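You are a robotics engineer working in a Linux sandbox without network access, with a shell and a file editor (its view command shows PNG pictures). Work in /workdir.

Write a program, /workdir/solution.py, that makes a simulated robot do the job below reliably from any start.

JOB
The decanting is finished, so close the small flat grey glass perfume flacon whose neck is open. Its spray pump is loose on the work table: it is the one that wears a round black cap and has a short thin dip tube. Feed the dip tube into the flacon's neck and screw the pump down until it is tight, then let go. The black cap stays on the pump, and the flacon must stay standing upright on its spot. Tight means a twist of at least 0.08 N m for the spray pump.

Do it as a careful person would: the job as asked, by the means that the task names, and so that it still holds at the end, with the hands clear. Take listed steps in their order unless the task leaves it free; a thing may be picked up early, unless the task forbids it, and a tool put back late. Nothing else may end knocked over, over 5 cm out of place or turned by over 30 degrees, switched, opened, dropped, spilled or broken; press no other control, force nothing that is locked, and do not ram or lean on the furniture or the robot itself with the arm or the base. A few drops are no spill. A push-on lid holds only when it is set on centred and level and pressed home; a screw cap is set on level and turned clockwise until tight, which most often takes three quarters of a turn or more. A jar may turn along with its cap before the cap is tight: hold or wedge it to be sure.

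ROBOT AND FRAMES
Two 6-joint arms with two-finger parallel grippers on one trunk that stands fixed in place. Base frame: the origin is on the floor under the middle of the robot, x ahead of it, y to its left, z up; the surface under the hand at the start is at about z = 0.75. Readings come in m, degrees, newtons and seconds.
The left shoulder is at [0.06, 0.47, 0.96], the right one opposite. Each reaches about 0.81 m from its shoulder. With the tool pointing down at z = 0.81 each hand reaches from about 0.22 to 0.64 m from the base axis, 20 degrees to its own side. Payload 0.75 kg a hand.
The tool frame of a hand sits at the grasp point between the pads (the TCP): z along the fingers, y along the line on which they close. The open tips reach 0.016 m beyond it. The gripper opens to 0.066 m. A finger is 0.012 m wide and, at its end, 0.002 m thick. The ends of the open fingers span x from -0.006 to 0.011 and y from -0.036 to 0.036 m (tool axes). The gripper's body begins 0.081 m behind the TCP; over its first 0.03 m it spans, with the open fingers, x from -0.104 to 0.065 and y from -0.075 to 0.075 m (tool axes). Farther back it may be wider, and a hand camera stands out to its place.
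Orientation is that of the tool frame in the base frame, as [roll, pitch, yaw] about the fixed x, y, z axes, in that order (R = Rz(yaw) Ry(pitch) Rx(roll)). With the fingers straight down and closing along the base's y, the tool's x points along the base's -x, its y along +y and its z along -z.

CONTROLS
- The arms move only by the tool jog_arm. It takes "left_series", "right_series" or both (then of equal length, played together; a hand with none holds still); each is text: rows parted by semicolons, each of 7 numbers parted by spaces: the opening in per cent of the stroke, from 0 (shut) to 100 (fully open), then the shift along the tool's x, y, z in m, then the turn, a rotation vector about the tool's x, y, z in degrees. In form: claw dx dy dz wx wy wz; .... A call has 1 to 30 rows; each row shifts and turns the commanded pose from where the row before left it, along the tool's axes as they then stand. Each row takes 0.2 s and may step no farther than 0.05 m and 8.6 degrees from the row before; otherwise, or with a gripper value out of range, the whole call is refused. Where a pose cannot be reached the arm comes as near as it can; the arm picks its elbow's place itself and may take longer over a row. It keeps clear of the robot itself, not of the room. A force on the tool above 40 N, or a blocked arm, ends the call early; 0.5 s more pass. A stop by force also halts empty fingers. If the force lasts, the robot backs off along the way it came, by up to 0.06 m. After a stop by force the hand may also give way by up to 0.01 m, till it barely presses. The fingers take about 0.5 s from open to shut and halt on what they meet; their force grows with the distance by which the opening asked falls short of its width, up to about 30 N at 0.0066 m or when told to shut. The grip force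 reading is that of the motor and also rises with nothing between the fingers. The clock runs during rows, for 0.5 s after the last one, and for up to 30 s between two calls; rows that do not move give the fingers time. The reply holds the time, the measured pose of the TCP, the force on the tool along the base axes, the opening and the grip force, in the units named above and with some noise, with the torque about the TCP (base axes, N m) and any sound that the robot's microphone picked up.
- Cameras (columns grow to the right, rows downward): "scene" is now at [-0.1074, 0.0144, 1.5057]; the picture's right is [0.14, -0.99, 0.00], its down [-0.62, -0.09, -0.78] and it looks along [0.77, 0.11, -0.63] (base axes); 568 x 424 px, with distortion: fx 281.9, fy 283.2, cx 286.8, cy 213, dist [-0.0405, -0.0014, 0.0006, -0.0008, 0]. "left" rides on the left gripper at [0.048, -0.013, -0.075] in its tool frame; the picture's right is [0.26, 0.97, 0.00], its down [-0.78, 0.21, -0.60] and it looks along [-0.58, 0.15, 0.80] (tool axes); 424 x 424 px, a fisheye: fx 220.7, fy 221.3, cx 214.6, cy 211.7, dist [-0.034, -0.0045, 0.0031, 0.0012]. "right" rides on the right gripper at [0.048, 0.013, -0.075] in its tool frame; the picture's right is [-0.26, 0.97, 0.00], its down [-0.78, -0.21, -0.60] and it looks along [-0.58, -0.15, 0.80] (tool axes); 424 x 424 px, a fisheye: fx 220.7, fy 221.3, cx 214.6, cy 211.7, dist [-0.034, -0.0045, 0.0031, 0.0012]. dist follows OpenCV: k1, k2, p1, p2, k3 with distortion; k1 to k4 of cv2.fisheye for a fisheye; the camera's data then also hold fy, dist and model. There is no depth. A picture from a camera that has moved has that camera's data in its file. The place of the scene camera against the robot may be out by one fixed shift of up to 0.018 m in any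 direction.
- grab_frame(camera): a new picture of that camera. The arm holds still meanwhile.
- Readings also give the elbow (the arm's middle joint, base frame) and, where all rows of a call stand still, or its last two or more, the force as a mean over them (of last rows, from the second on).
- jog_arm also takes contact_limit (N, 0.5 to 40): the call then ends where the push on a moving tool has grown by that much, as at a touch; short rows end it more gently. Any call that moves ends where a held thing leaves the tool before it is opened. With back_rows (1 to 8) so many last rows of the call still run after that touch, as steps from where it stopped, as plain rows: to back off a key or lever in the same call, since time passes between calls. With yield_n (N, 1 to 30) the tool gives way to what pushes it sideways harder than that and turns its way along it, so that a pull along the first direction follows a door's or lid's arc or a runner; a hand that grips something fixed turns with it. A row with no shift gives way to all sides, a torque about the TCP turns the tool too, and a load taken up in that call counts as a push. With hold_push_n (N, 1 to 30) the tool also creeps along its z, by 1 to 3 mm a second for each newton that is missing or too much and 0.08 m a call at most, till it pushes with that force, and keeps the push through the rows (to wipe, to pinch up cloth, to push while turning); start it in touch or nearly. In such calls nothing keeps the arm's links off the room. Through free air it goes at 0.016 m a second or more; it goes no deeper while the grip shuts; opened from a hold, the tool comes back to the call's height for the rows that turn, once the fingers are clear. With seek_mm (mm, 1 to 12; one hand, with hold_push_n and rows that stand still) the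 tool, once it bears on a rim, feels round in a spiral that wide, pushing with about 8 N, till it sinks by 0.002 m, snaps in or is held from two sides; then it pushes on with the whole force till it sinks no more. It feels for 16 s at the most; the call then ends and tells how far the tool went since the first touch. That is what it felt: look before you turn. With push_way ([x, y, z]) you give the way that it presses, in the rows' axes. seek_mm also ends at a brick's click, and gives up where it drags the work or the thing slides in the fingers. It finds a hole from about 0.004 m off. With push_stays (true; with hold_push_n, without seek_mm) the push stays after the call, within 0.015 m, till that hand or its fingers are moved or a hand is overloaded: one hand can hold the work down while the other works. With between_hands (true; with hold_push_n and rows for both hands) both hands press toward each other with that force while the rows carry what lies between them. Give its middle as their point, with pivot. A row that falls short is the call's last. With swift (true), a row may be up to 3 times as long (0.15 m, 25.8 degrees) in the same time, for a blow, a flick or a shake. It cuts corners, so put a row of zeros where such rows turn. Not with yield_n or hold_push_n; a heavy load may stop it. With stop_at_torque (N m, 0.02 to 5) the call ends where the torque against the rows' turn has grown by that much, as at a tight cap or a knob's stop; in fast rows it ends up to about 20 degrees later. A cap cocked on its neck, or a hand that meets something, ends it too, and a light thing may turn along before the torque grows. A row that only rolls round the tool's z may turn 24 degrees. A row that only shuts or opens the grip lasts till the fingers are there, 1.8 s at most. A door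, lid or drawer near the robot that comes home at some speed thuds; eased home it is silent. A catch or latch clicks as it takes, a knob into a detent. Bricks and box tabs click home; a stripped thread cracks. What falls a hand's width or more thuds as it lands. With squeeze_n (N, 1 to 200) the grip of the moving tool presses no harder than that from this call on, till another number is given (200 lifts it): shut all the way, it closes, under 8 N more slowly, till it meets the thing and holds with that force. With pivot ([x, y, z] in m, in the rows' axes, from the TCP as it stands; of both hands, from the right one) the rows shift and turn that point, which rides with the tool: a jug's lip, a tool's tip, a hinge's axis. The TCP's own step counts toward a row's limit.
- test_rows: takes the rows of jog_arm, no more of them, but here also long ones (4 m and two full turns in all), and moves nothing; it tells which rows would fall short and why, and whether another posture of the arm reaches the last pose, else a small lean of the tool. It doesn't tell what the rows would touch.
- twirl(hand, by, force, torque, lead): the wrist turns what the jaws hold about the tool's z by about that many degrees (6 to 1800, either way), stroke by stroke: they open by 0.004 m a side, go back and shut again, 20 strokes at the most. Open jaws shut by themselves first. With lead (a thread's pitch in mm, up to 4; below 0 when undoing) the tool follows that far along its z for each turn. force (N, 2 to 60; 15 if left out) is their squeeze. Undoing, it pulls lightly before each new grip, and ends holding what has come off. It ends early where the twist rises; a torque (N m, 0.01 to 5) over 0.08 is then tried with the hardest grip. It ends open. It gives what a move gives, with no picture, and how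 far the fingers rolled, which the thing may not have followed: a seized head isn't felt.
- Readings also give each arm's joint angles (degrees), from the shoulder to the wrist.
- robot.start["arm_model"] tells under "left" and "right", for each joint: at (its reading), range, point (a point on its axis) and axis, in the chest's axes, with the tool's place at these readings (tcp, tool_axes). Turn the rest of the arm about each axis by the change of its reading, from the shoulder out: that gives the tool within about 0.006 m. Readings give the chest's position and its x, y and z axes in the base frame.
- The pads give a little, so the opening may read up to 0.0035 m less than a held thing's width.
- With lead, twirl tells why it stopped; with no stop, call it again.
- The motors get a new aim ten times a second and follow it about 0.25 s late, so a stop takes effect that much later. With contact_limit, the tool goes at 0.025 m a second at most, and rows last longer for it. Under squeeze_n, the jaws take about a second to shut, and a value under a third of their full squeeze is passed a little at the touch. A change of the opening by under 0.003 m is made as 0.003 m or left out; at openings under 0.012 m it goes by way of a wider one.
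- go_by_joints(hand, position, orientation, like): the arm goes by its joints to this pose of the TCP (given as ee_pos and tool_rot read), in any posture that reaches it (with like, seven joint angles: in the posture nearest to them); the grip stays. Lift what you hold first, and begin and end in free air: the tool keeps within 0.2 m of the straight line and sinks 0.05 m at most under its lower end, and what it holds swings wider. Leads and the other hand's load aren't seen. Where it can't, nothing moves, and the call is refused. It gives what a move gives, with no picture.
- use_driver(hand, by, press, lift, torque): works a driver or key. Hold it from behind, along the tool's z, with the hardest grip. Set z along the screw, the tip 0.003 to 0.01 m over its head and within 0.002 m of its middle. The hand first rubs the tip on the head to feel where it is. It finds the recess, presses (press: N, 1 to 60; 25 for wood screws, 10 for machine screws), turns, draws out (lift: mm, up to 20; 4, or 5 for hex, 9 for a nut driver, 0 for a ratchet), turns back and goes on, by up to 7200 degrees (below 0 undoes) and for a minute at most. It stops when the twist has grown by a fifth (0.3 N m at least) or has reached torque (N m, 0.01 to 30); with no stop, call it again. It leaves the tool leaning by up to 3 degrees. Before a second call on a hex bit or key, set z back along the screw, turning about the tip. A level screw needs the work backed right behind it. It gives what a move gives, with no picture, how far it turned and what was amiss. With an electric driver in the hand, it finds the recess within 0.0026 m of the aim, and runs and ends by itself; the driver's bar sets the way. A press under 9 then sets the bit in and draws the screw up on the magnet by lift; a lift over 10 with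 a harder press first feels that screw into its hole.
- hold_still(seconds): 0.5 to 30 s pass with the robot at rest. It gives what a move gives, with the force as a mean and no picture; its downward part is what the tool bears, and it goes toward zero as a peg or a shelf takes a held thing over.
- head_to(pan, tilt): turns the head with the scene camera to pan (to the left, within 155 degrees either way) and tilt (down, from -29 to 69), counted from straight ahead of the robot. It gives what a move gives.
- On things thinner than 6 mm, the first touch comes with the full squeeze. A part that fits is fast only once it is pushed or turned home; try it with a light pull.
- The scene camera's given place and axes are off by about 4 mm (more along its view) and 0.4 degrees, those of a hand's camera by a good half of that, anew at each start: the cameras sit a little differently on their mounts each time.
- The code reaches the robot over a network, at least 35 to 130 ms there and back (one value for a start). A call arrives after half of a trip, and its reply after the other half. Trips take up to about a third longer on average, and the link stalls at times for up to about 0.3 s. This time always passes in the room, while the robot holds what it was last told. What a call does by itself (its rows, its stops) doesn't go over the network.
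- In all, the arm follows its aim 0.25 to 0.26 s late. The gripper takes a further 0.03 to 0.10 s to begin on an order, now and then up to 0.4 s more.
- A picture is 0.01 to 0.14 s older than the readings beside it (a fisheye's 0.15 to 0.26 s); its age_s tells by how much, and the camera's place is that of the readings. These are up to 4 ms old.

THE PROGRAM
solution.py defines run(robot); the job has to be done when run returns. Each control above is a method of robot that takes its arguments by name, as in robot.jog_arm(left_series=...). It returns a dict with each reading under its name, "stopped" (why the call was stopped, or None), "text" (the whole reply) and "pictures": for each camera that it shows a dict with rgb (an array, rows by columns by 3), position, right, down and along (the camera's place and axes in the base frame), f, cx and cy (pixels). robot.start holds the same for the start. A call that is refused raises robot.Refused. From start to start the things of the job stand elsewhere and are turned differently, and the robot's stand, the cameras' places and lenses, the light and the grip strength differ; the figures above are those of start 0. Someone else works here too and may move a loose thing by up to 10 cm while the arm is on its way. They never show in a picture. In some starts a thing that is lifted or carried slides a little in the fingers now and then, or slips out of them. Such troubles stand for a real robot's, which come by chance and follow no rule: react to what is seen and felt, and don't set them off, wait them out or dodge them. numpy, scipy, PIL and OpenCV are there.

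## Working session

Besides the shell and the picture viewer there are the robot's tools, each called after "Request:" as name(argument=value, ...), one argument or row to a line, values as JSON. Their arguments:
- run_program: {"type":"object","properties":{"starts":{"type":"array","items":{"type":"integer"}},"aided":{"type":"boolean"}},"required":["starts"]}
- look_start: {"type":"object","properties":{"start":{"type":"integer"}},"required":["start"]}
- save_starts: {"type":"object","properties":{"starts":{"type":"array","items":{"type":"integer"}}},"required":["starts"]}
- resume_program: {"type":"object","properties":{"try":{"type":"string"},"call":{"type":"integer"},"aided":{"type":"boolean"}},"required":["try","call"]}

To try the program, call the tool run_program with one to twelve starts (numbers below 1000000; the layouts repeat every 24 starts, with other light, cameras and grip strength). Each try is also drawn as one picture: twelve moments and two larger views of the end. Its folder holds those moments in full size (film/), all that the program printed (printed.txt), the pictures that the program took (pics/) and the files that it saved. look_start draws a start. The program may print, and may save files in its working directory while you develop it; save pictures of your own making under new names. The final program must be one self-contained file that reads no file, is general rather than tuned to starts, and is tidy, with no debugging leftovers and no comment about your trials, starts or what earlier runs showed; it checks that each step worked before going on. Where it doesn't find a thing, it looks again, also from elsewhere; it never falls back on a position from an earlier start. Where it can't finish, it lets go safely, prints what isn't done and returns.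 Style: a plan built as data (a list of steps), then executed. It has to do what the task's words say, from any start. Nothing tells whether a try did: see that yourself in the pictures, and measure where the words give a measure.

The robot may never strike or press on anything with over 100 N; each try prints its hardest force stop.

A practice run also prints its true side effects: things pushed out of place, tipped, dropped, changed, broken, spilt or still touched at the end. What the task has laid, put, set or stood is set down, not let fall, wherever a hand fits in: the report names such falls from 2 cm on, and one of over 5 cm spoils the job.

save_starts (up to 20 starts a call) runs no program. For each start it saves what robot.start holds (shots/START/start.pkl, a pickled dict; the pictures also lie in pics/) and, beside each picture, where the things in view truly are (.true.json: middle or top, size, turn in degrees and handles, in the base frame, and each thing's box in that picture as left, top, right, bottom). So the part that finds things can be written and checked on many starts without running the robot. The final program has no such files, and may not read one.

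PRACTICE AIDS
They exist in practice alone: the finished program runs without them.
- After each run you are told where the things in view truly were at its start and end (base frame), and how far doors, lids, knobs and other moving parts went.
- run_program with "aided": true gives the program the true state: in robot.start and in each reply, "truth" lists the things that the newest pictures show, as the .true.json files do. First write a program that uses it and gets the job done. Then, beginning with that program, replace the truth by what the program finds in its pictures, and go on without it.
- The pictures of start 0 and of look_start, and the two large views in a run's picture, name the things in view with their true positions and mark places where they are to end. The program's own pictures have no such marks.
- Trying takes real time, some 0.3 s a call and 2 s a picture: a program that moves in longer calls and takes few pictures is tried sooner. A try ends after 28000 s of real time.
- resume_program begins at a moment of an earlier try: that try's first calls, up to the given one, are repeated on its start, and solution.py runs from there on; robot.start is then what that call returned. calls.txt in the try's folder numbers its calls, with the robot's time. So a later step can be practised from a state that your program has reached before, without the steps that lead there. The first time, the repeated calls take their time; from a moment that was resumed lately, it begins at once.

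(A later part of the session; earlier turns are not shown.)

```bash
cd /workdir && ls && cat build.sh && wc -l src/*.py dev/*.py && cat src/a_geometry.py src/b_vision.py
```

```text
W.pkl
W2.pkl
an1.py
an2.py
an3.py
an4.py
an5.py
an6.py
build.sh
cam.py
cs.pkl
dev
e1.py
ed.py
fing.pkl
fit0.pkl
fit1.pkl
grips.pkl
lab.pkl
lab2.pkl
lib0.py
m.png
m1.png
mont.py
pics
runs
shots
solution.py
src
src_030
src_032
src_047
src_050
src_052
start0
t1.py
t_c.py
t_c2.py
t_cl.py
t_close.py
t_cs.py
t_d.py
t_d1.py
t_d2.py
t_d3.py
t_de.py
t_dn.py
t_dv.py
t_f2.py
t_f3.py
t_finger.py
t_fits.py
t_g.sh
t_gd.py
t_gd2.py
t_j.py
t_k.py
t_l.py
t_l2.py
t_last.py
t_ld.py
t_m.py
t_m2.py
t_m3.py
t_mask.py
t_one.py
t_pics.py
t_plan.py
t_r.py
t_s.py
t_scene.py
t_search.py
t_seat.py
t_sum.py
t_v.py
t_wood.py
t_z.py
tab.py
tools.py
v0.pkl
v1.pkl
v2.pkl
v3.pkl
v4.pkl
#!/bin/bash
cd /workdir; cat src/*.py > solution.py
for f in "$@"; do cat dev/$f.py >> solution.py; done
python -c "import ast;ast.parse(open('solution.py').read())" && wc -l solution.py
   103 src/a_geometry.py
   401 src/b_vision.py
   276 src/c_arm.py
   235 src/d_planning.py
   595 src/e_job.py
    59 src/h_plan.py
   142 dev/aid.py
    94 dev/arm.py
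    48 dev/base.py
    25 dev/collect.py
    44 dev/exp1.py
    32 dev/exp10.py
     7 dev/exp11.py
    16 dev/exp12.py
    29 dev/exp2.py
    24 dev/exp3.py
    12 dev/exp4.py
    13 dev/exp5.py
    16 dev/exp6.py
    13 dev/exp7.py
    19 dev/exp8.py
    31 dev/exp9.py
    16 dev/exp_joint.py
    18 dev/exph.py
    32 dev/kin.py
     7 dev/lift_only.py
    67 dev/vis.py
  2374 total
"""Close the small perfume flacon: feed its spray pump into the neck and screw it tight."""
from collections import namedtuple
from functools import partial
from itertools import product

import cv2
import numpy as np
from scipy.linalg import block_diag
from scipy.spatial.transform import Rotation

UP = np.array([0.0, 0.0, 1.0])
LEVEL = np.array([1.0, 1.0, 0.0])
TABLE = 0.75

# The pump, measured along its axis from the middle of its black cap.
CAP_RADIUS, CAP_HALF, HOUSING_END, TUBE_END = 0.011, 0.014, 0.022, 0.047
# The flacon, measured from the middle of its mouth.
FLACON_HEIGHT, FLACON_HALF_WIDTH, FLACON_HALF_DEPTH = 0.052, 0.027, 0.0115
SEATED = 0.008          # height of the cap's middle over the mouth when the pump sits on the thread


class Setback(Exception):
    """A step did not work out."""


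# ---------------------------------------------------------------- geometry

def unit(v):
    v = np.asarray(v, float)
    return v / np.linalg.norm(v, axis=-1, keepdims=True)


def length(v):
    return np.linalg.norm(v, axis=-1)


def turn(vector):
    """Rotation matrix of a rotation vector in degrees."""
    return Rotation.from_rotvec(vector, degrees=True).as_matrix()


def turn_vector(matrix):
    return Rotation.from_matrix(matrix).as_rotvec(degrees=True)


def about(axis, degrees):
    """Rotation matrices about one of the base axes."""
    angle = np.radians(np.asarray(degrees, float))
    k = "xyz".index(axis)
    i, j = (k + 1) % 3, (k + 2) % 3
    matrix = np.zeros(angle.shape + (3, 3))
    matrix[..., k, k] = 1
    matrix[..., i, i] = matrix[..., j, j] = np.cos(angle)
    matrix[..., j, i], matrix[..., i, j] = np.sin(angle), -np.sin(angle)
    return matrix


def apply(matrix, vector):
    return (matrix @ np.asarray(vector, float)[..., None])[..., 0]


def heading(degrees):
    return about("z", degrees)[..., 0]


def azimuth(v):
    return np.degrees(np.arctan2(v[..., 1], v[..., 0]))


def wrap(degrees, period=360):
    return (degrees + period / 2) % period - period / 2


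def frame(z, y):
    z = unit(z)
    y = unit(y - z * (y @ z))
    return np.column_stack([np.cross(y, z), y, z])


def righting(direction):
    """The least rotation that points a downward direction straight down."""
    return turn(np.degrees(np.cross(direction, -UP)))


def leaning(toward, lean, spin=0.0):
    """Tool axes with the fingers `lean` degrees off the vertical, pointing to the azimuth `toward`.

    With no spin the hand camera is on the lower side."""
    return about("z", toward) @ about("y", 180.0 - np.asarray(lean)) @ about("z", spin)


def ring(radius, z, count=24):
    return heading(np.arange(count) * 360 / count) * radius + z * UP


def slab(a, b, chamfer, z):
    return np.array([[i * x, j * y, z] for i in (1, -1) for j in (1, -1)
                     for x, y in ((a, b - chamfer), (a - chamfer, b))])


def choices(*ranges):
    """Every combination of the given values, as one array for each range."""
    return np.array(list(product(*ranges)), float).T


# ---------------------------------------------------------------- vision

CAP_SHAPE = np.vstack([ring(CAP_RADIUS, -CAP_HALF), ring(CAP_RADIUS, CAP_HALF - 0.0005)])
PUMP_SHAPE = np.vstack([CAP_SHAPE, ring(0.001, TUBE_END, 6)])
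BODY_SHAPE = np.vstack([slab(FLACON_HALF_WIDTH, FLACON_HALF_DEPTH, 0.003, 0.001 - FLACON_HEIGHT),
                        slab(FLACON_HALF_WIDTH, FLACON_HALF_DEPTH, 0.003, -0.0115),
                        slab(0.0235, 0.009, 0.0025, -0.0075)])
NECK_SHAPE = np.vstack([ring(0.0048, 0), ring(0.0048, -0.007)])
# The corners of a wide open finger's outline, in the tool's frame.
FINGER_OUTLINE = np.array([[0.013, 0.0472, -0.008], [0.0093, 0.033, 0.016], [-0.001, 0.033, 0.016], [-0.008, 0.033, -0.02]])

# How glass looks across its outline: stations in mm, from the inside outward, and what each step from one to the
# next counts if it begins greyer than the last station, grows brighter, changes its tint or changes its brightness.
Profile = namedtuple("Profile", "shape count stations weights")
BODY = Profile(BODY_SHAPE, 64, [-3.5, -1.8, -0.6, 0.6, 1.8, 3.2, 5.5],
               [[0.13, 0.17, 0.10, -0.07, -0.19, -0.21],
                [-0.06, 0.09, 0.04, 0.04, -0.01, 0.03],
                [0.02, 0.15, 0.34, 0.17, -0.06, -0.29],
                [0.03, 0.05, 0.17, 0.11, -0.13, -0.17]])
NECK = Profile(NECK_SHAPE, 32, [-2.0, -0.8, 0.8, 2.0, 3.5],
               [[0.11, 0.03, -0.04, -0.02],
                [-0.05, 0.26, 0.18, -0.13],
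                [-0.06, 0.14, 0.14, -0.03],
                [-0.11, 0.14, 0.18, -0.11]])
LAYERS = {"red": (1, 0, 0), "blue": (0, 0, 1), "light": (0.33, 0.34, 0.33),
          "pale": (-1, 0, 1), "grey": (-2, 2.6, -0.6)}
MAP_STEP = 0.002
SPINS = np.outer(range(-20, 21, 10), UP)
PUMP_SURE, FLACON_SURE = 0.7, 0.35      # the least scores that count anywhere on the table
PUMP_SEEN, FLACON_SEEN = 0.55, 0.6      # and those that confirm a thing where it is expected
TUBE_SEEN, CLOSED_SEEN, FINGERS_SEEN = 0.8, 0.75, 0.22
CAP_SEEN, BODY_SEEN = 0.3, 0.15         # the least shares of the two in the closed flacon's score

Sight = namedtuple("Sight", "place axes score")
NOTHING = Sight(np.array([0.4, 0.0, TABLE]), np.eye(3), 0.0)


def ranked(sights):
    return sorted([*sights, NOTHING], key=lambda sight: -sight.score)


class View:
    """One picture, the camera that took it and, for a hand's camera, that hand's pose and opening."""

    def __init__(self, picture, hand=None, correction=0.0):
        self.picture, self.hand = picture, hand
        self.eye = np.array(picture["position"], float) + correction
        u, _, v = np.linalg.svd(np.column_stack([picture[k] for k in ("right", "down", "along")]))
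        self.axes = u @ v
        self.layers = {}
        tints, light = self.layer("grey", 1.5), self.layer("light", 1.5)
        wooden = (tints < -0.2) & (tints > -0.9) & (light > 4)
        self.wood_tint, self.wood_light = (np.median(tints[wooden]), np.median(light[wooden])) if wooden.any() else (-0.4, 4.8)

    def pixel_at(self, point):
        """The size of a pixel, in metres, at a point."""
        return length(point - self.eye) / self.picture["f"]

    def at_height(self, sight, z):
        """A sighting slid along its line of sight to a known height."""
        ray = sight.place - self.eye
        return sight._replace(place=self.eye + ray * (z - self.eye[2]) / ray[2])

    def project(self, points):
        x, y, z = np.moveaxis((points - self.eye) @ self.axes, -1, 0)
        p, k = self.picture, self.picture["dist"]
        if p["model"] == "fisheye":
            r = np.hypot(x, y) + 1e-12
            t = np.arctan2(r, z)
            gain = t * np.polyval([k[3], k[2], k[1], k[0], 1], t * t) / r
            u, v = x * gain, y * gain
        else:
            x, y = x / z, y / z
            r2 = x * x + y * y
            gain = np.polyval([k[4], k[1], k[0], 1], r2)
            u = x * gain + 2 * k[2] * x * y + k[3] * (r2 + 2 * x * x)
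            v = y * gain + 2 * k[3] * x * y + k[2] * (r2 + 2 * y * y)
        return np.stack([u * p["f"] + p["cx"], v * p["fy"] + p["cy"]], -1)

    def shows(self, points):
        """Whether the lines of sight to these points lie in the picture and pass the hand's own fingers."""
        pixels, size = self.project(points), np.array(self.picture["rgb"].shape[1::-1])
        shown = ((pixels > 3) & (pixels < size - 4)).all(-1)
        if self.hand:
            place, axes, opening = self.hand
            shown &= length(pixels - [self.picture["cx"], self.picture["cy"]]) < 1.02 * self.picture["f"]
            eye, rays = (self.eye - place) @ axes, (points - self.eye) @ axes
            for face in (0.012, 0.007, 0.002, -0.003, -0.008):
                hit = eye + rays * (face - eye[0]) / np.minimum(rays[..., :1], -1e-6)
                shown &= (hit[..., 2] > 0.019) | ((np.abs(hit[..., 1]) < opening / 2 - 0.001) & (hit[..., 2] > -0.055))
        return shown

    def layer(self, name, blur):
        """One mix of the logarithms of the colours."""
        if (name, blur) not in self.layers:
            logs = np.log(cv2.GaussianBlur(np.float32(self.picture["rgb"]), (0, 0), blur) + 10)
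            self.layers[name, blur] = logs @ np.float32(LAYERS[name])
        return self.layers[name, blur]

    def at(self, name, blur, pixels):
        return cv2.remap(self.layer(name, blur), np.float32(pixels), None,
                         cv2.INTER_LINEAR, borderMode=cv2.BORDER_REPLICATE)

    def greyness(self, blur, pixels):
        """About 0 on the table's wood, 1 on what is black, grey or white, and -1 on what is red."""
        return np.clip(1.25 * (1 - self.at("grey", blur, pixels) / self.wood_tint), -1, 1)

    def wood(self, pixels):
        return np.clip(4 * (0.85 - np.abs(self.greyness(1.0, pixels))), 0, 1)

    def glass(self, pixels, wood=0.0, full=1.0):
        """From 0 on wood of the given greyness to 1 on what is greyer by `full` without being dark."""
        bright = np.clip(4 * (self.at("light", 1.0, pixels) - self.wood_light + 0.75), 0, 1)
        return np.clip((self.greyness(1.0, pixels) - wood) / full, 0, 1) * bright

    def across(self, points, normals, places, axes):
        """Pixels of a model's points for many poses, their normals in the picture, and weights for their mean."""
        pixels = self.project(places[:, None] + points @ axes.transpose(0, 2, 1))
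        steps = self.project(places[0] + (points + 1e-4 * normals) @ axes[0].T) - pixels[0]
        shown = self.shows(places[0] + (points + 0.001 * normals) @ axes[0].T)
        return pixels, unit(steps), shown / max(shown.sum(), 0.7 * len(shown))


def outline(shape, eye, count):
    """Points and outward normals on the silhouette of a convex shape."""
    centre = shape.mean(0)
    seen = (shape - eye) @ frame(centre - eye, np.array([0.31, 0.52, 0.79]))
    flat = seen[:, :2] / seen[:, 2:]
    first = cv2.convexHull(np.float32(flat), returnPoints=False).ravel()
    second = np.roll(first, -1)
    run = np.r_[0, np.cumsum(length(flat[second] - flat[first]))]
    where = np.interp((np.arange(count) + 0.5) / count * run[-1], run, np.arange(len(run)))
    a, b = shape[first[where.astype(int)]], shape[second[where.astype(int)]]
    points = a + (b - a) * (where % 1)[:, None]
    normals = unit(np.cross(b - a, points - eye))
    return points, normals * np.sign(((points - centre) * normals).sum(1, keepdims=True))


def cap_score(view, places, axes, width):
    """How much darker the picture is on the cap's wall than beside it; the glossy top may have any shade."""
    def steps(points, normals):
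        pixels, normals, weights = view.across(points, normals, places, axes)
        outer, inner = pixels + normals * width, pixels - normals * width
        red, blue = (view.at(name, 0.6 * width, outer) - view.at(name, 0.6 * width, inner) for name in ("red", "blue"))
        return red, np.maximum(np.abs(red), np.abs(red - blue)), weights

    eye = (view.eye - places[0]) @ axes[0]
    points, normals = outline(CAP_SHAPE, eye, 64)
    darker, other, weights = steps(points, normals)
    on_top = (points[:, 2] < 1e-6 - CAP_HALF) & (eye[2] < -CAP_HALF)
    marks = np.where(on_top, 0.75 * np.tanh(other / 0.5), np.tanh(darker / 0.5))
    if on_top.any():
        near = points[on_top] * [-1, -1, 1]
        facing = near[:, :2] @ eye[:2] > CAP_RADIUS ** 2
        marks[:, on_top] += 0.6 * facing * np.tanh(steps(near, normals[on_top])[0] / 0.5)
    return marks @ weights


def finger_score(view, places, axes, width):
    """How much darker the picture is on the wide open fingers than beside them."""
    side = np.array([1, -1])[:, None, None]
    corners = FINGER_OUTLINE * side ** np.array([0, 1, 0])
    edge, along = np.divmod(np.r_[0.3:0.92:10j, 1.2:1.8:10j, 2.05:2.6:10j], 1)
    runs = np.diff(corners, axis=1)[:, edge.astype(int)]
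    points = corners[:, edge.astype(int)] + along[:, None] * runs
    normals = unit(np.cross(points - (view.eye - places[0]) @ axes[0], side * runs))
    pixels, normals, _ = view.across(np.vstack(points), np.vstack(normals), places, axes)
    outer, inner = (view.at("red", 0.6 * width, pixels + normals * step) for step in (width, -width))
    return np.tanh((outer - inner) / 0.8).mean(1)


def tube_ridge(view, places, axes, width, stations):
    """How much whiter the picture is on the pump's axis than beside it, at these stations."""
    eye = (view.eye - places[0]) @ axes[0]
    pixels, normals, _ = view.across(np.outer(stations, UP), unit(np.cross(UP, eye)), places, axes)
    aside = normals * (width + 0.0012 / view.pixel_at(places[0]))
    ridge = 0
    for name in ("blue", "pale"):
        on, left, right = (view.at(name, 0.6 * width, pixels + s) for s in (0, aside, -aside))
        ridge = ridge + on - np.maximum(left, right)
    return ridge


def pump_score(view, places, axes, width, shown=TUBE_END):
    """A black cap with a white tube, of which so much, counted from the cap's middle, is in the open."""
    score = cap_score(view, places, axes, width)
    stations = np.linspace(HOUSING_END - 0.002, TUBE_END - 0.002, 14)
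    if shown > stations[1]:
        ridge = tube_ridge(view, places, axes, width, stations[stations < shown])
        score = score + 0.6 * np.tanh(ridge / 0.3).mean(1)
    if shown >= TUBE_END:
        ends = tube_ridge(view, places, axes, width, TUBE_END + width * view.pixel_at(places[0]) * np.array([-1, 1, 2]))
        score = score + 0.15 * np.tanh((ends[:, 0] - np.maximum(ends[:, 1:].max(1), 0)) / 0.6)
    return score


def glass_score(view, places, axes, width):
    """How well the flacon's silhouette parts grey glass from brown wood of a like brightness."""
    eye = (view.eye - places[0]) @ axes[0]
    pixels, normals, weights = view.across(*outline(BODY_SHAPE, eye, 96), places, axes)
    blur = 0.6 * width
    outer, inner = pixels + normals * width, pixels - normals * width
    grey = view.greyness(blur, inner) - np.maximum(view.greyness(blur, outer), -0.15)
    step = np.abs(view.at("light", blur, inner) - view.at("light", blur, outer))
    return (np.tanh(grey / 0.5) * np.clip(2 - step / 0.5, 0, 1)) @ weights


def profile_score(profile, view, places, axes, width):
    """How well a close picture follows the profile of a glass part's outline."""
    eye, scale = (view.eye - places[0]) @ axes[0], max(1.0, width / 1.5)
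    pixels, normals, weights = view.across(*outline(profile.shape, eye, profile.count), places, axes)
    stations = np.array(profile.stations) * 0.001 * scale / view.pixel_at(places[0] + profile.shape.mean(0))
    pixels = np.float32(pixels)[:, :, None] + np.float32(normals[:, None] * stations[:, None])
    grey, light = (view.at(name, blur * scale, pixels.reshape(len(places), -1, 2)).reshape(pixels.shape[:3])
                   for name, blur in (("grey", 1.0), ("light", 0.7)))
    tint = grey / np.float32(view.wood_tint)
    outer = np.minimum(tint[..., -1:], 1.12)
    greyer = np.tanh((outer - tint[..., :-1]) / (0.45 * np.maximum(outer, 0.35))) * np.clip(outer / 0.2, 0, 1)
    brighter = np.tanh(np.diff(light) / 0.12)
    marks = np.concatenate([greyer, brighter, np.tanh(np.abs(np.diff(tint)) / 0.2), np.abs(brighter)], -1)
    return marks @ np.float32(profile.weights).ravel() @ weights


def body_score(view, places, axes, width):
    return profile_score(BODY, view, places, axes, width)


def open_score(view, places, axes, width):
    """The flacon with its bare neck."""
    return body_score(view, places, axes, width) + profile_score(NECK, view, places, axes, width)


def capped_score(view, places, axes, width):
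    """A cap that stands on the neck of a flacon."""
    return cap_score(view, places + SEATED * axes[..., 2], axes * [1, -1, -1], width)


def closed_score(view, places, axes, width):
    return capped_score(view, places, axes, width) + body_score(view, places, axes, width)


def mark(score, view, place, axes, width=1.5):
    return float(score(view, place[None], axes[None], width)[0])


def fit(score, view, guess, moves, doubt, widths, count):
    """Refine a pose by cross-entropy search, judging edges over so many pixels in each round.

    Each row of `moves` is a shift and a turn that span the search at first; `doubt` tells for
    each of them how many times as far the guess may plausibly be off."""
    random = np.random.default_rng(0)
    mean, cover = np.zeros(6), np.eye(6)
    for width in widths:
        tries = mean + random.standard_normal((count, 6)) @ np.linalg.cholesky(cover + 1e-9 * np.eye(6)).T
        tries[0] = mean
        shifts, turns = np.hsplit(tries @ moves, 2)
        marks = score(view, guess.place + shifts, turn(turns) @ guess.axes, width)
        marks = marks - 0.004 * ((tries / doubt) ** 2).sum(1)
        best = tries[np.argsort(-marks)[:count // 10]] - mean
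        mean, cover = mean + best.mean(0), 0.3 * cover + 0.7 * best.T @ best / len(best)
    place, axes = guess.place + mean @ moves[:, :3], turn(mean @ moves[:, 3:]) @ guess.axes
    return Sight(place, axes, mark(score, view, place, axes, widths[-1]))


def refine(score, view, guess, shift, lean, spin=0.0, depth=0.0, pitch=0.0):
    """Fit a thing that is known to about `shift` metres across the line of sight and `depth` along it.

    In degrees, it may `lean` sideways, `pitch` toward the camera and `spin` about the vertical."""
    across, upward, along = frame(guess.place - view.eye, UP).T
    moves = block_diag([shift * across, shift * upward, depth * along],
                       [lean * np.cross(across, UP), pitch * across, spin * UP])
    first = max(1.5, 0.8 * shift / view.pixel_at(guess.place))
    widths = np.round(2 * np.geomspace(first, 1.5, 4)) / 2
    return fit(score, view, guess, moves, 1, [*np.repeat(widths, 3), 1.5, 1.5], 240)


def track(score, view, before, play):
    """A thing within `play` metres of where it was before, unless it has plainly shifted."""
    same, shifted = refine(score, view, before, play, 1000 * play, 1000 * play), refine(score, view, before, 0.003, 3, 3)
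    return shifted if shifted.score > same.score + 0.1 else same


def offsets(reach, step=0.0028):
    """A grid of offsets within a circle, the nearest first."""
    grid = choices(*[np.arange(-(reach // step), reach // step + 1) * step] * 2).T
    return grid[np.argsort(length(grid))][:np.sum(length(grid) <= reach)]


def scan(score, view, places, axes, tolerance=0.0025):
    """The best of these places for a thing that is turned this way, judged roughly."""
    width = max(1.0, round(2 * tolerance / view.pixel_at(places[0])) / 2)
    marks = score(view, places, np.broadcast_to(axes, (len(places), 3, 3)), width)
    return Sight(places[np.argmax(marks)], axes, marks.max())


def seek(score, view, guess, reach, turns):
    """Fit a thing that may be `reach` off across the line of sight, and turned by any of these rotation vectors."""
    places = guess.place + offsets(reach) @ frame(guess.place - view.eye, UP).T[:2]
    starts = [scan(score, view, places, axes) for axes in turn(turns) @ guess.axes]
    return ranked(refine(score, view, start, 0.003, 2, spin=3, depth=0.004, pitch=2)
                  for start in [guess, *ranked(starts)[:min(3, len(starts))]])[0]


def seek_closed(view, guess, reach, tilt=np.eye(3), lean=3):
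    """The flacon with the cap on its neck, within reach of a guess and turned any way; None if it is not there."""
    for spins in (SPINS, np.outer(range(-90, 90, 10), UP)):
        flacon = seek(closed_score, view, guess._replace(axes=tilt @ about("z", azimuth(guess.axes[:, 0]))), reach, spins)
        flacon = flacon._replace(axes=tilt @ about("z", azimuth(flacon.axes[:, 0])))
        flacon = refine(closed_score, view, flacon, 0.0015, lean, spin=3, depth=0.005, pitch=lean)
        cap, body = (mark(score, view, *flacon[:2]) for score in (capped_score, body_score))
        if cap > CAP_SEEN and body > BODY_SEEN and cap + body > CLOSED_SEEN:
            return flacon
    return None


def mounting_error(view):
    """How far a hand's camera sits from its stated place, in the tool's frame, by where it sees the open fingers."""
    place, axes, opening = view.hand
    across = offsets(0.008, 0.001) @ view.axes.T[:2]
    starts = [scan(finger_score, view, place + across + depth * view.axes[:, 2], axes, 0.001)
              for depth in np.linspace(-0.012, 0.012, 13)]
    seen = ranked(fit(finger_score, view, start, np.diag([0.001] * 3 + [0] * 3), 4, [2] * 3 + [1.5] * 3 + [1] * 3, 200)
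                  for start in ranked(starts)[:4])[0]
    return (place - seen.place) @ axes * (seen.score > FINGERS_SEEN and opening > 0.065)


def table_map(centre, half, z):
    x, y = (np.arange(c - h, c + h, MAP_STEP) for c, h in zip(centre, np.broadcast_to(half, 2)))
    return np.stack([*np.meshgrid(x, y, indexing="ij"), np.full((len(x), len(y)), z)], -1)


def disc(radius):
    return cv2.getStructuringElement(cv2.MORPH_ELLIPSE, (2 * int(radius / MAP_STEP) + 1,) * 2)


def share(view, measure, points):
    """The mean of a measure over those of the points that the picture shows."""
    shown = view.shows(points)
    return float((measure(view.project(points)) * shown).sum() / max(shown.sum(), 0.6 * shown.size))


def blobs(view, grid, values, size):
    """Places of a map where a patch stands out from the bare wood round it, the plainest first."""
    shown = view.shows(grid)
    values = np.where(shown, values, np.median(values[shown]) if shown.any() else 0)
    values = cv2.GaussianBlur(np.float32(values), (0, 0), 0.003 / MAP_STEP)
    stands = cv2.morphologyEx(values, cv2.MORPH_TOPHAT, disc(size))
    stands = cv2.GaussianBlur(stands, (0, 0), 0.3 * size / MAP_STEP)
    peaks = (stands == cv2.dilate(stands, disc(0.6 * size))) & (stands > 0.05)
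    marks = [height * share(view, view.wood, spot + ring(1.5 * size, 0, 48)[None]) ** 2
             for spot, height in zip(grid[peaks], stands[peaks])]
    return grid[peaks][np.argsort(marks)[::-1][:5]]


def search(score, shape, view, spots, poses):
    """Fits of a thing that rests on bare wood at one of the spots, turned like one of the poses."""
    found, sag = [], 0.006 if view.hand else 0.001
    for spot in spots:
        pixel = view.pixel_at(spot)
        widths = [max(1.0, round(2 * w / pixel) / 2) for w in (0.0025, 0.0016, 0.001)]
        starts = ranked(scan(score, view, spot + offsets(0.015) @ np.eye(3)[:2], axes) for axes in poses)
        sight = ranked(fit(score, view, start, np.diag([0.002, 0.002, sag, 0, 0, 5]), [4, 4, 1, 1, 1, 4],
                           np.repeat(widths, 3), 120) for start in starts[:3])[0]
        points, normals = outline(shape, (view.eye - sight.place) @ sight.axes, 48)
        around = sight.place + (points + max(0.006, 3.5 * pixel) * normals)[None] @ sight.axes.T
        found.append(sight._replace(score=sight.score * min(1, 1.3 * share(view, view.wood, around)) ** 2))
    return found


def search_pump(view, centre, half):
    """Sightings of the lying pump within a window on the table, the best first."""
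    grid = table_map(centre, half, TABLE + CAP_RADIUS)
    spots = blobs(view, grid, -view.at("red", 0.6, view.project(grid)), 0.02)
    poses = [frame(heading(a), UP) for a in np.arange(0, 360, 7.5)]
    return ranked(view.at_height(sight, TABLE + CAP_RADIUS) for sight in search(pump_score, PUMP_SHAPE, view, spots, poses))


def search_flacon(view, centre, half):
    """Sightings of the standing flacon within a window on the table, the best first."""
    grid = table_map(centre, np.add(half, 0.03), TABLE + FLACON_HEIGHT / 2)
    spots = blobs(view, grid, view.glass(view.project(grid)), 0.035) + UP * FLACON_HEIGHT / 2
    poses = about("z", range(0, 180, 12))
    found = []
    for sight in search(glass_score, BODY_SHAPE, view, spots, poses):
        points, _ = outline(BODY_SHAPE, (view.eye - sight.place) @ sight.axes, 48)
        rings = points.mean(0) + (points - points.mean(0)) * np.array([1.3, 0.3, 0.6, 0.8])[:, None, None]
        rings = sight.place + rings @ sight.axes.T
        wood = max(0, np.percentile(view.greyness(1.0, view.project(rings[:1])), 35))
        glassy = share(view, partial(view.glass, wood=wood, full=0.35), rings[1:])
        whole = min(1, 1.3 * view.shows(rings).mean())
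        found.append(sight._replace(score=sight.score * min(1, 1.1 * glassy) ** 3 * whole ** 2))
    return ranked(view.at_height(sight, TABLE + FLACON_HEIGHT) for sight in found)


def search_any_flacon(view, centre, half):
    """The same where the cap may stand on its neck and hide much of it."""
    sights = search_flacon(view, centre, half)
    closed = view.hand and sights[0].score > 0.1 and seek_closed(view, sights[0], 0.01)
    return [closed] if closed else sights
```

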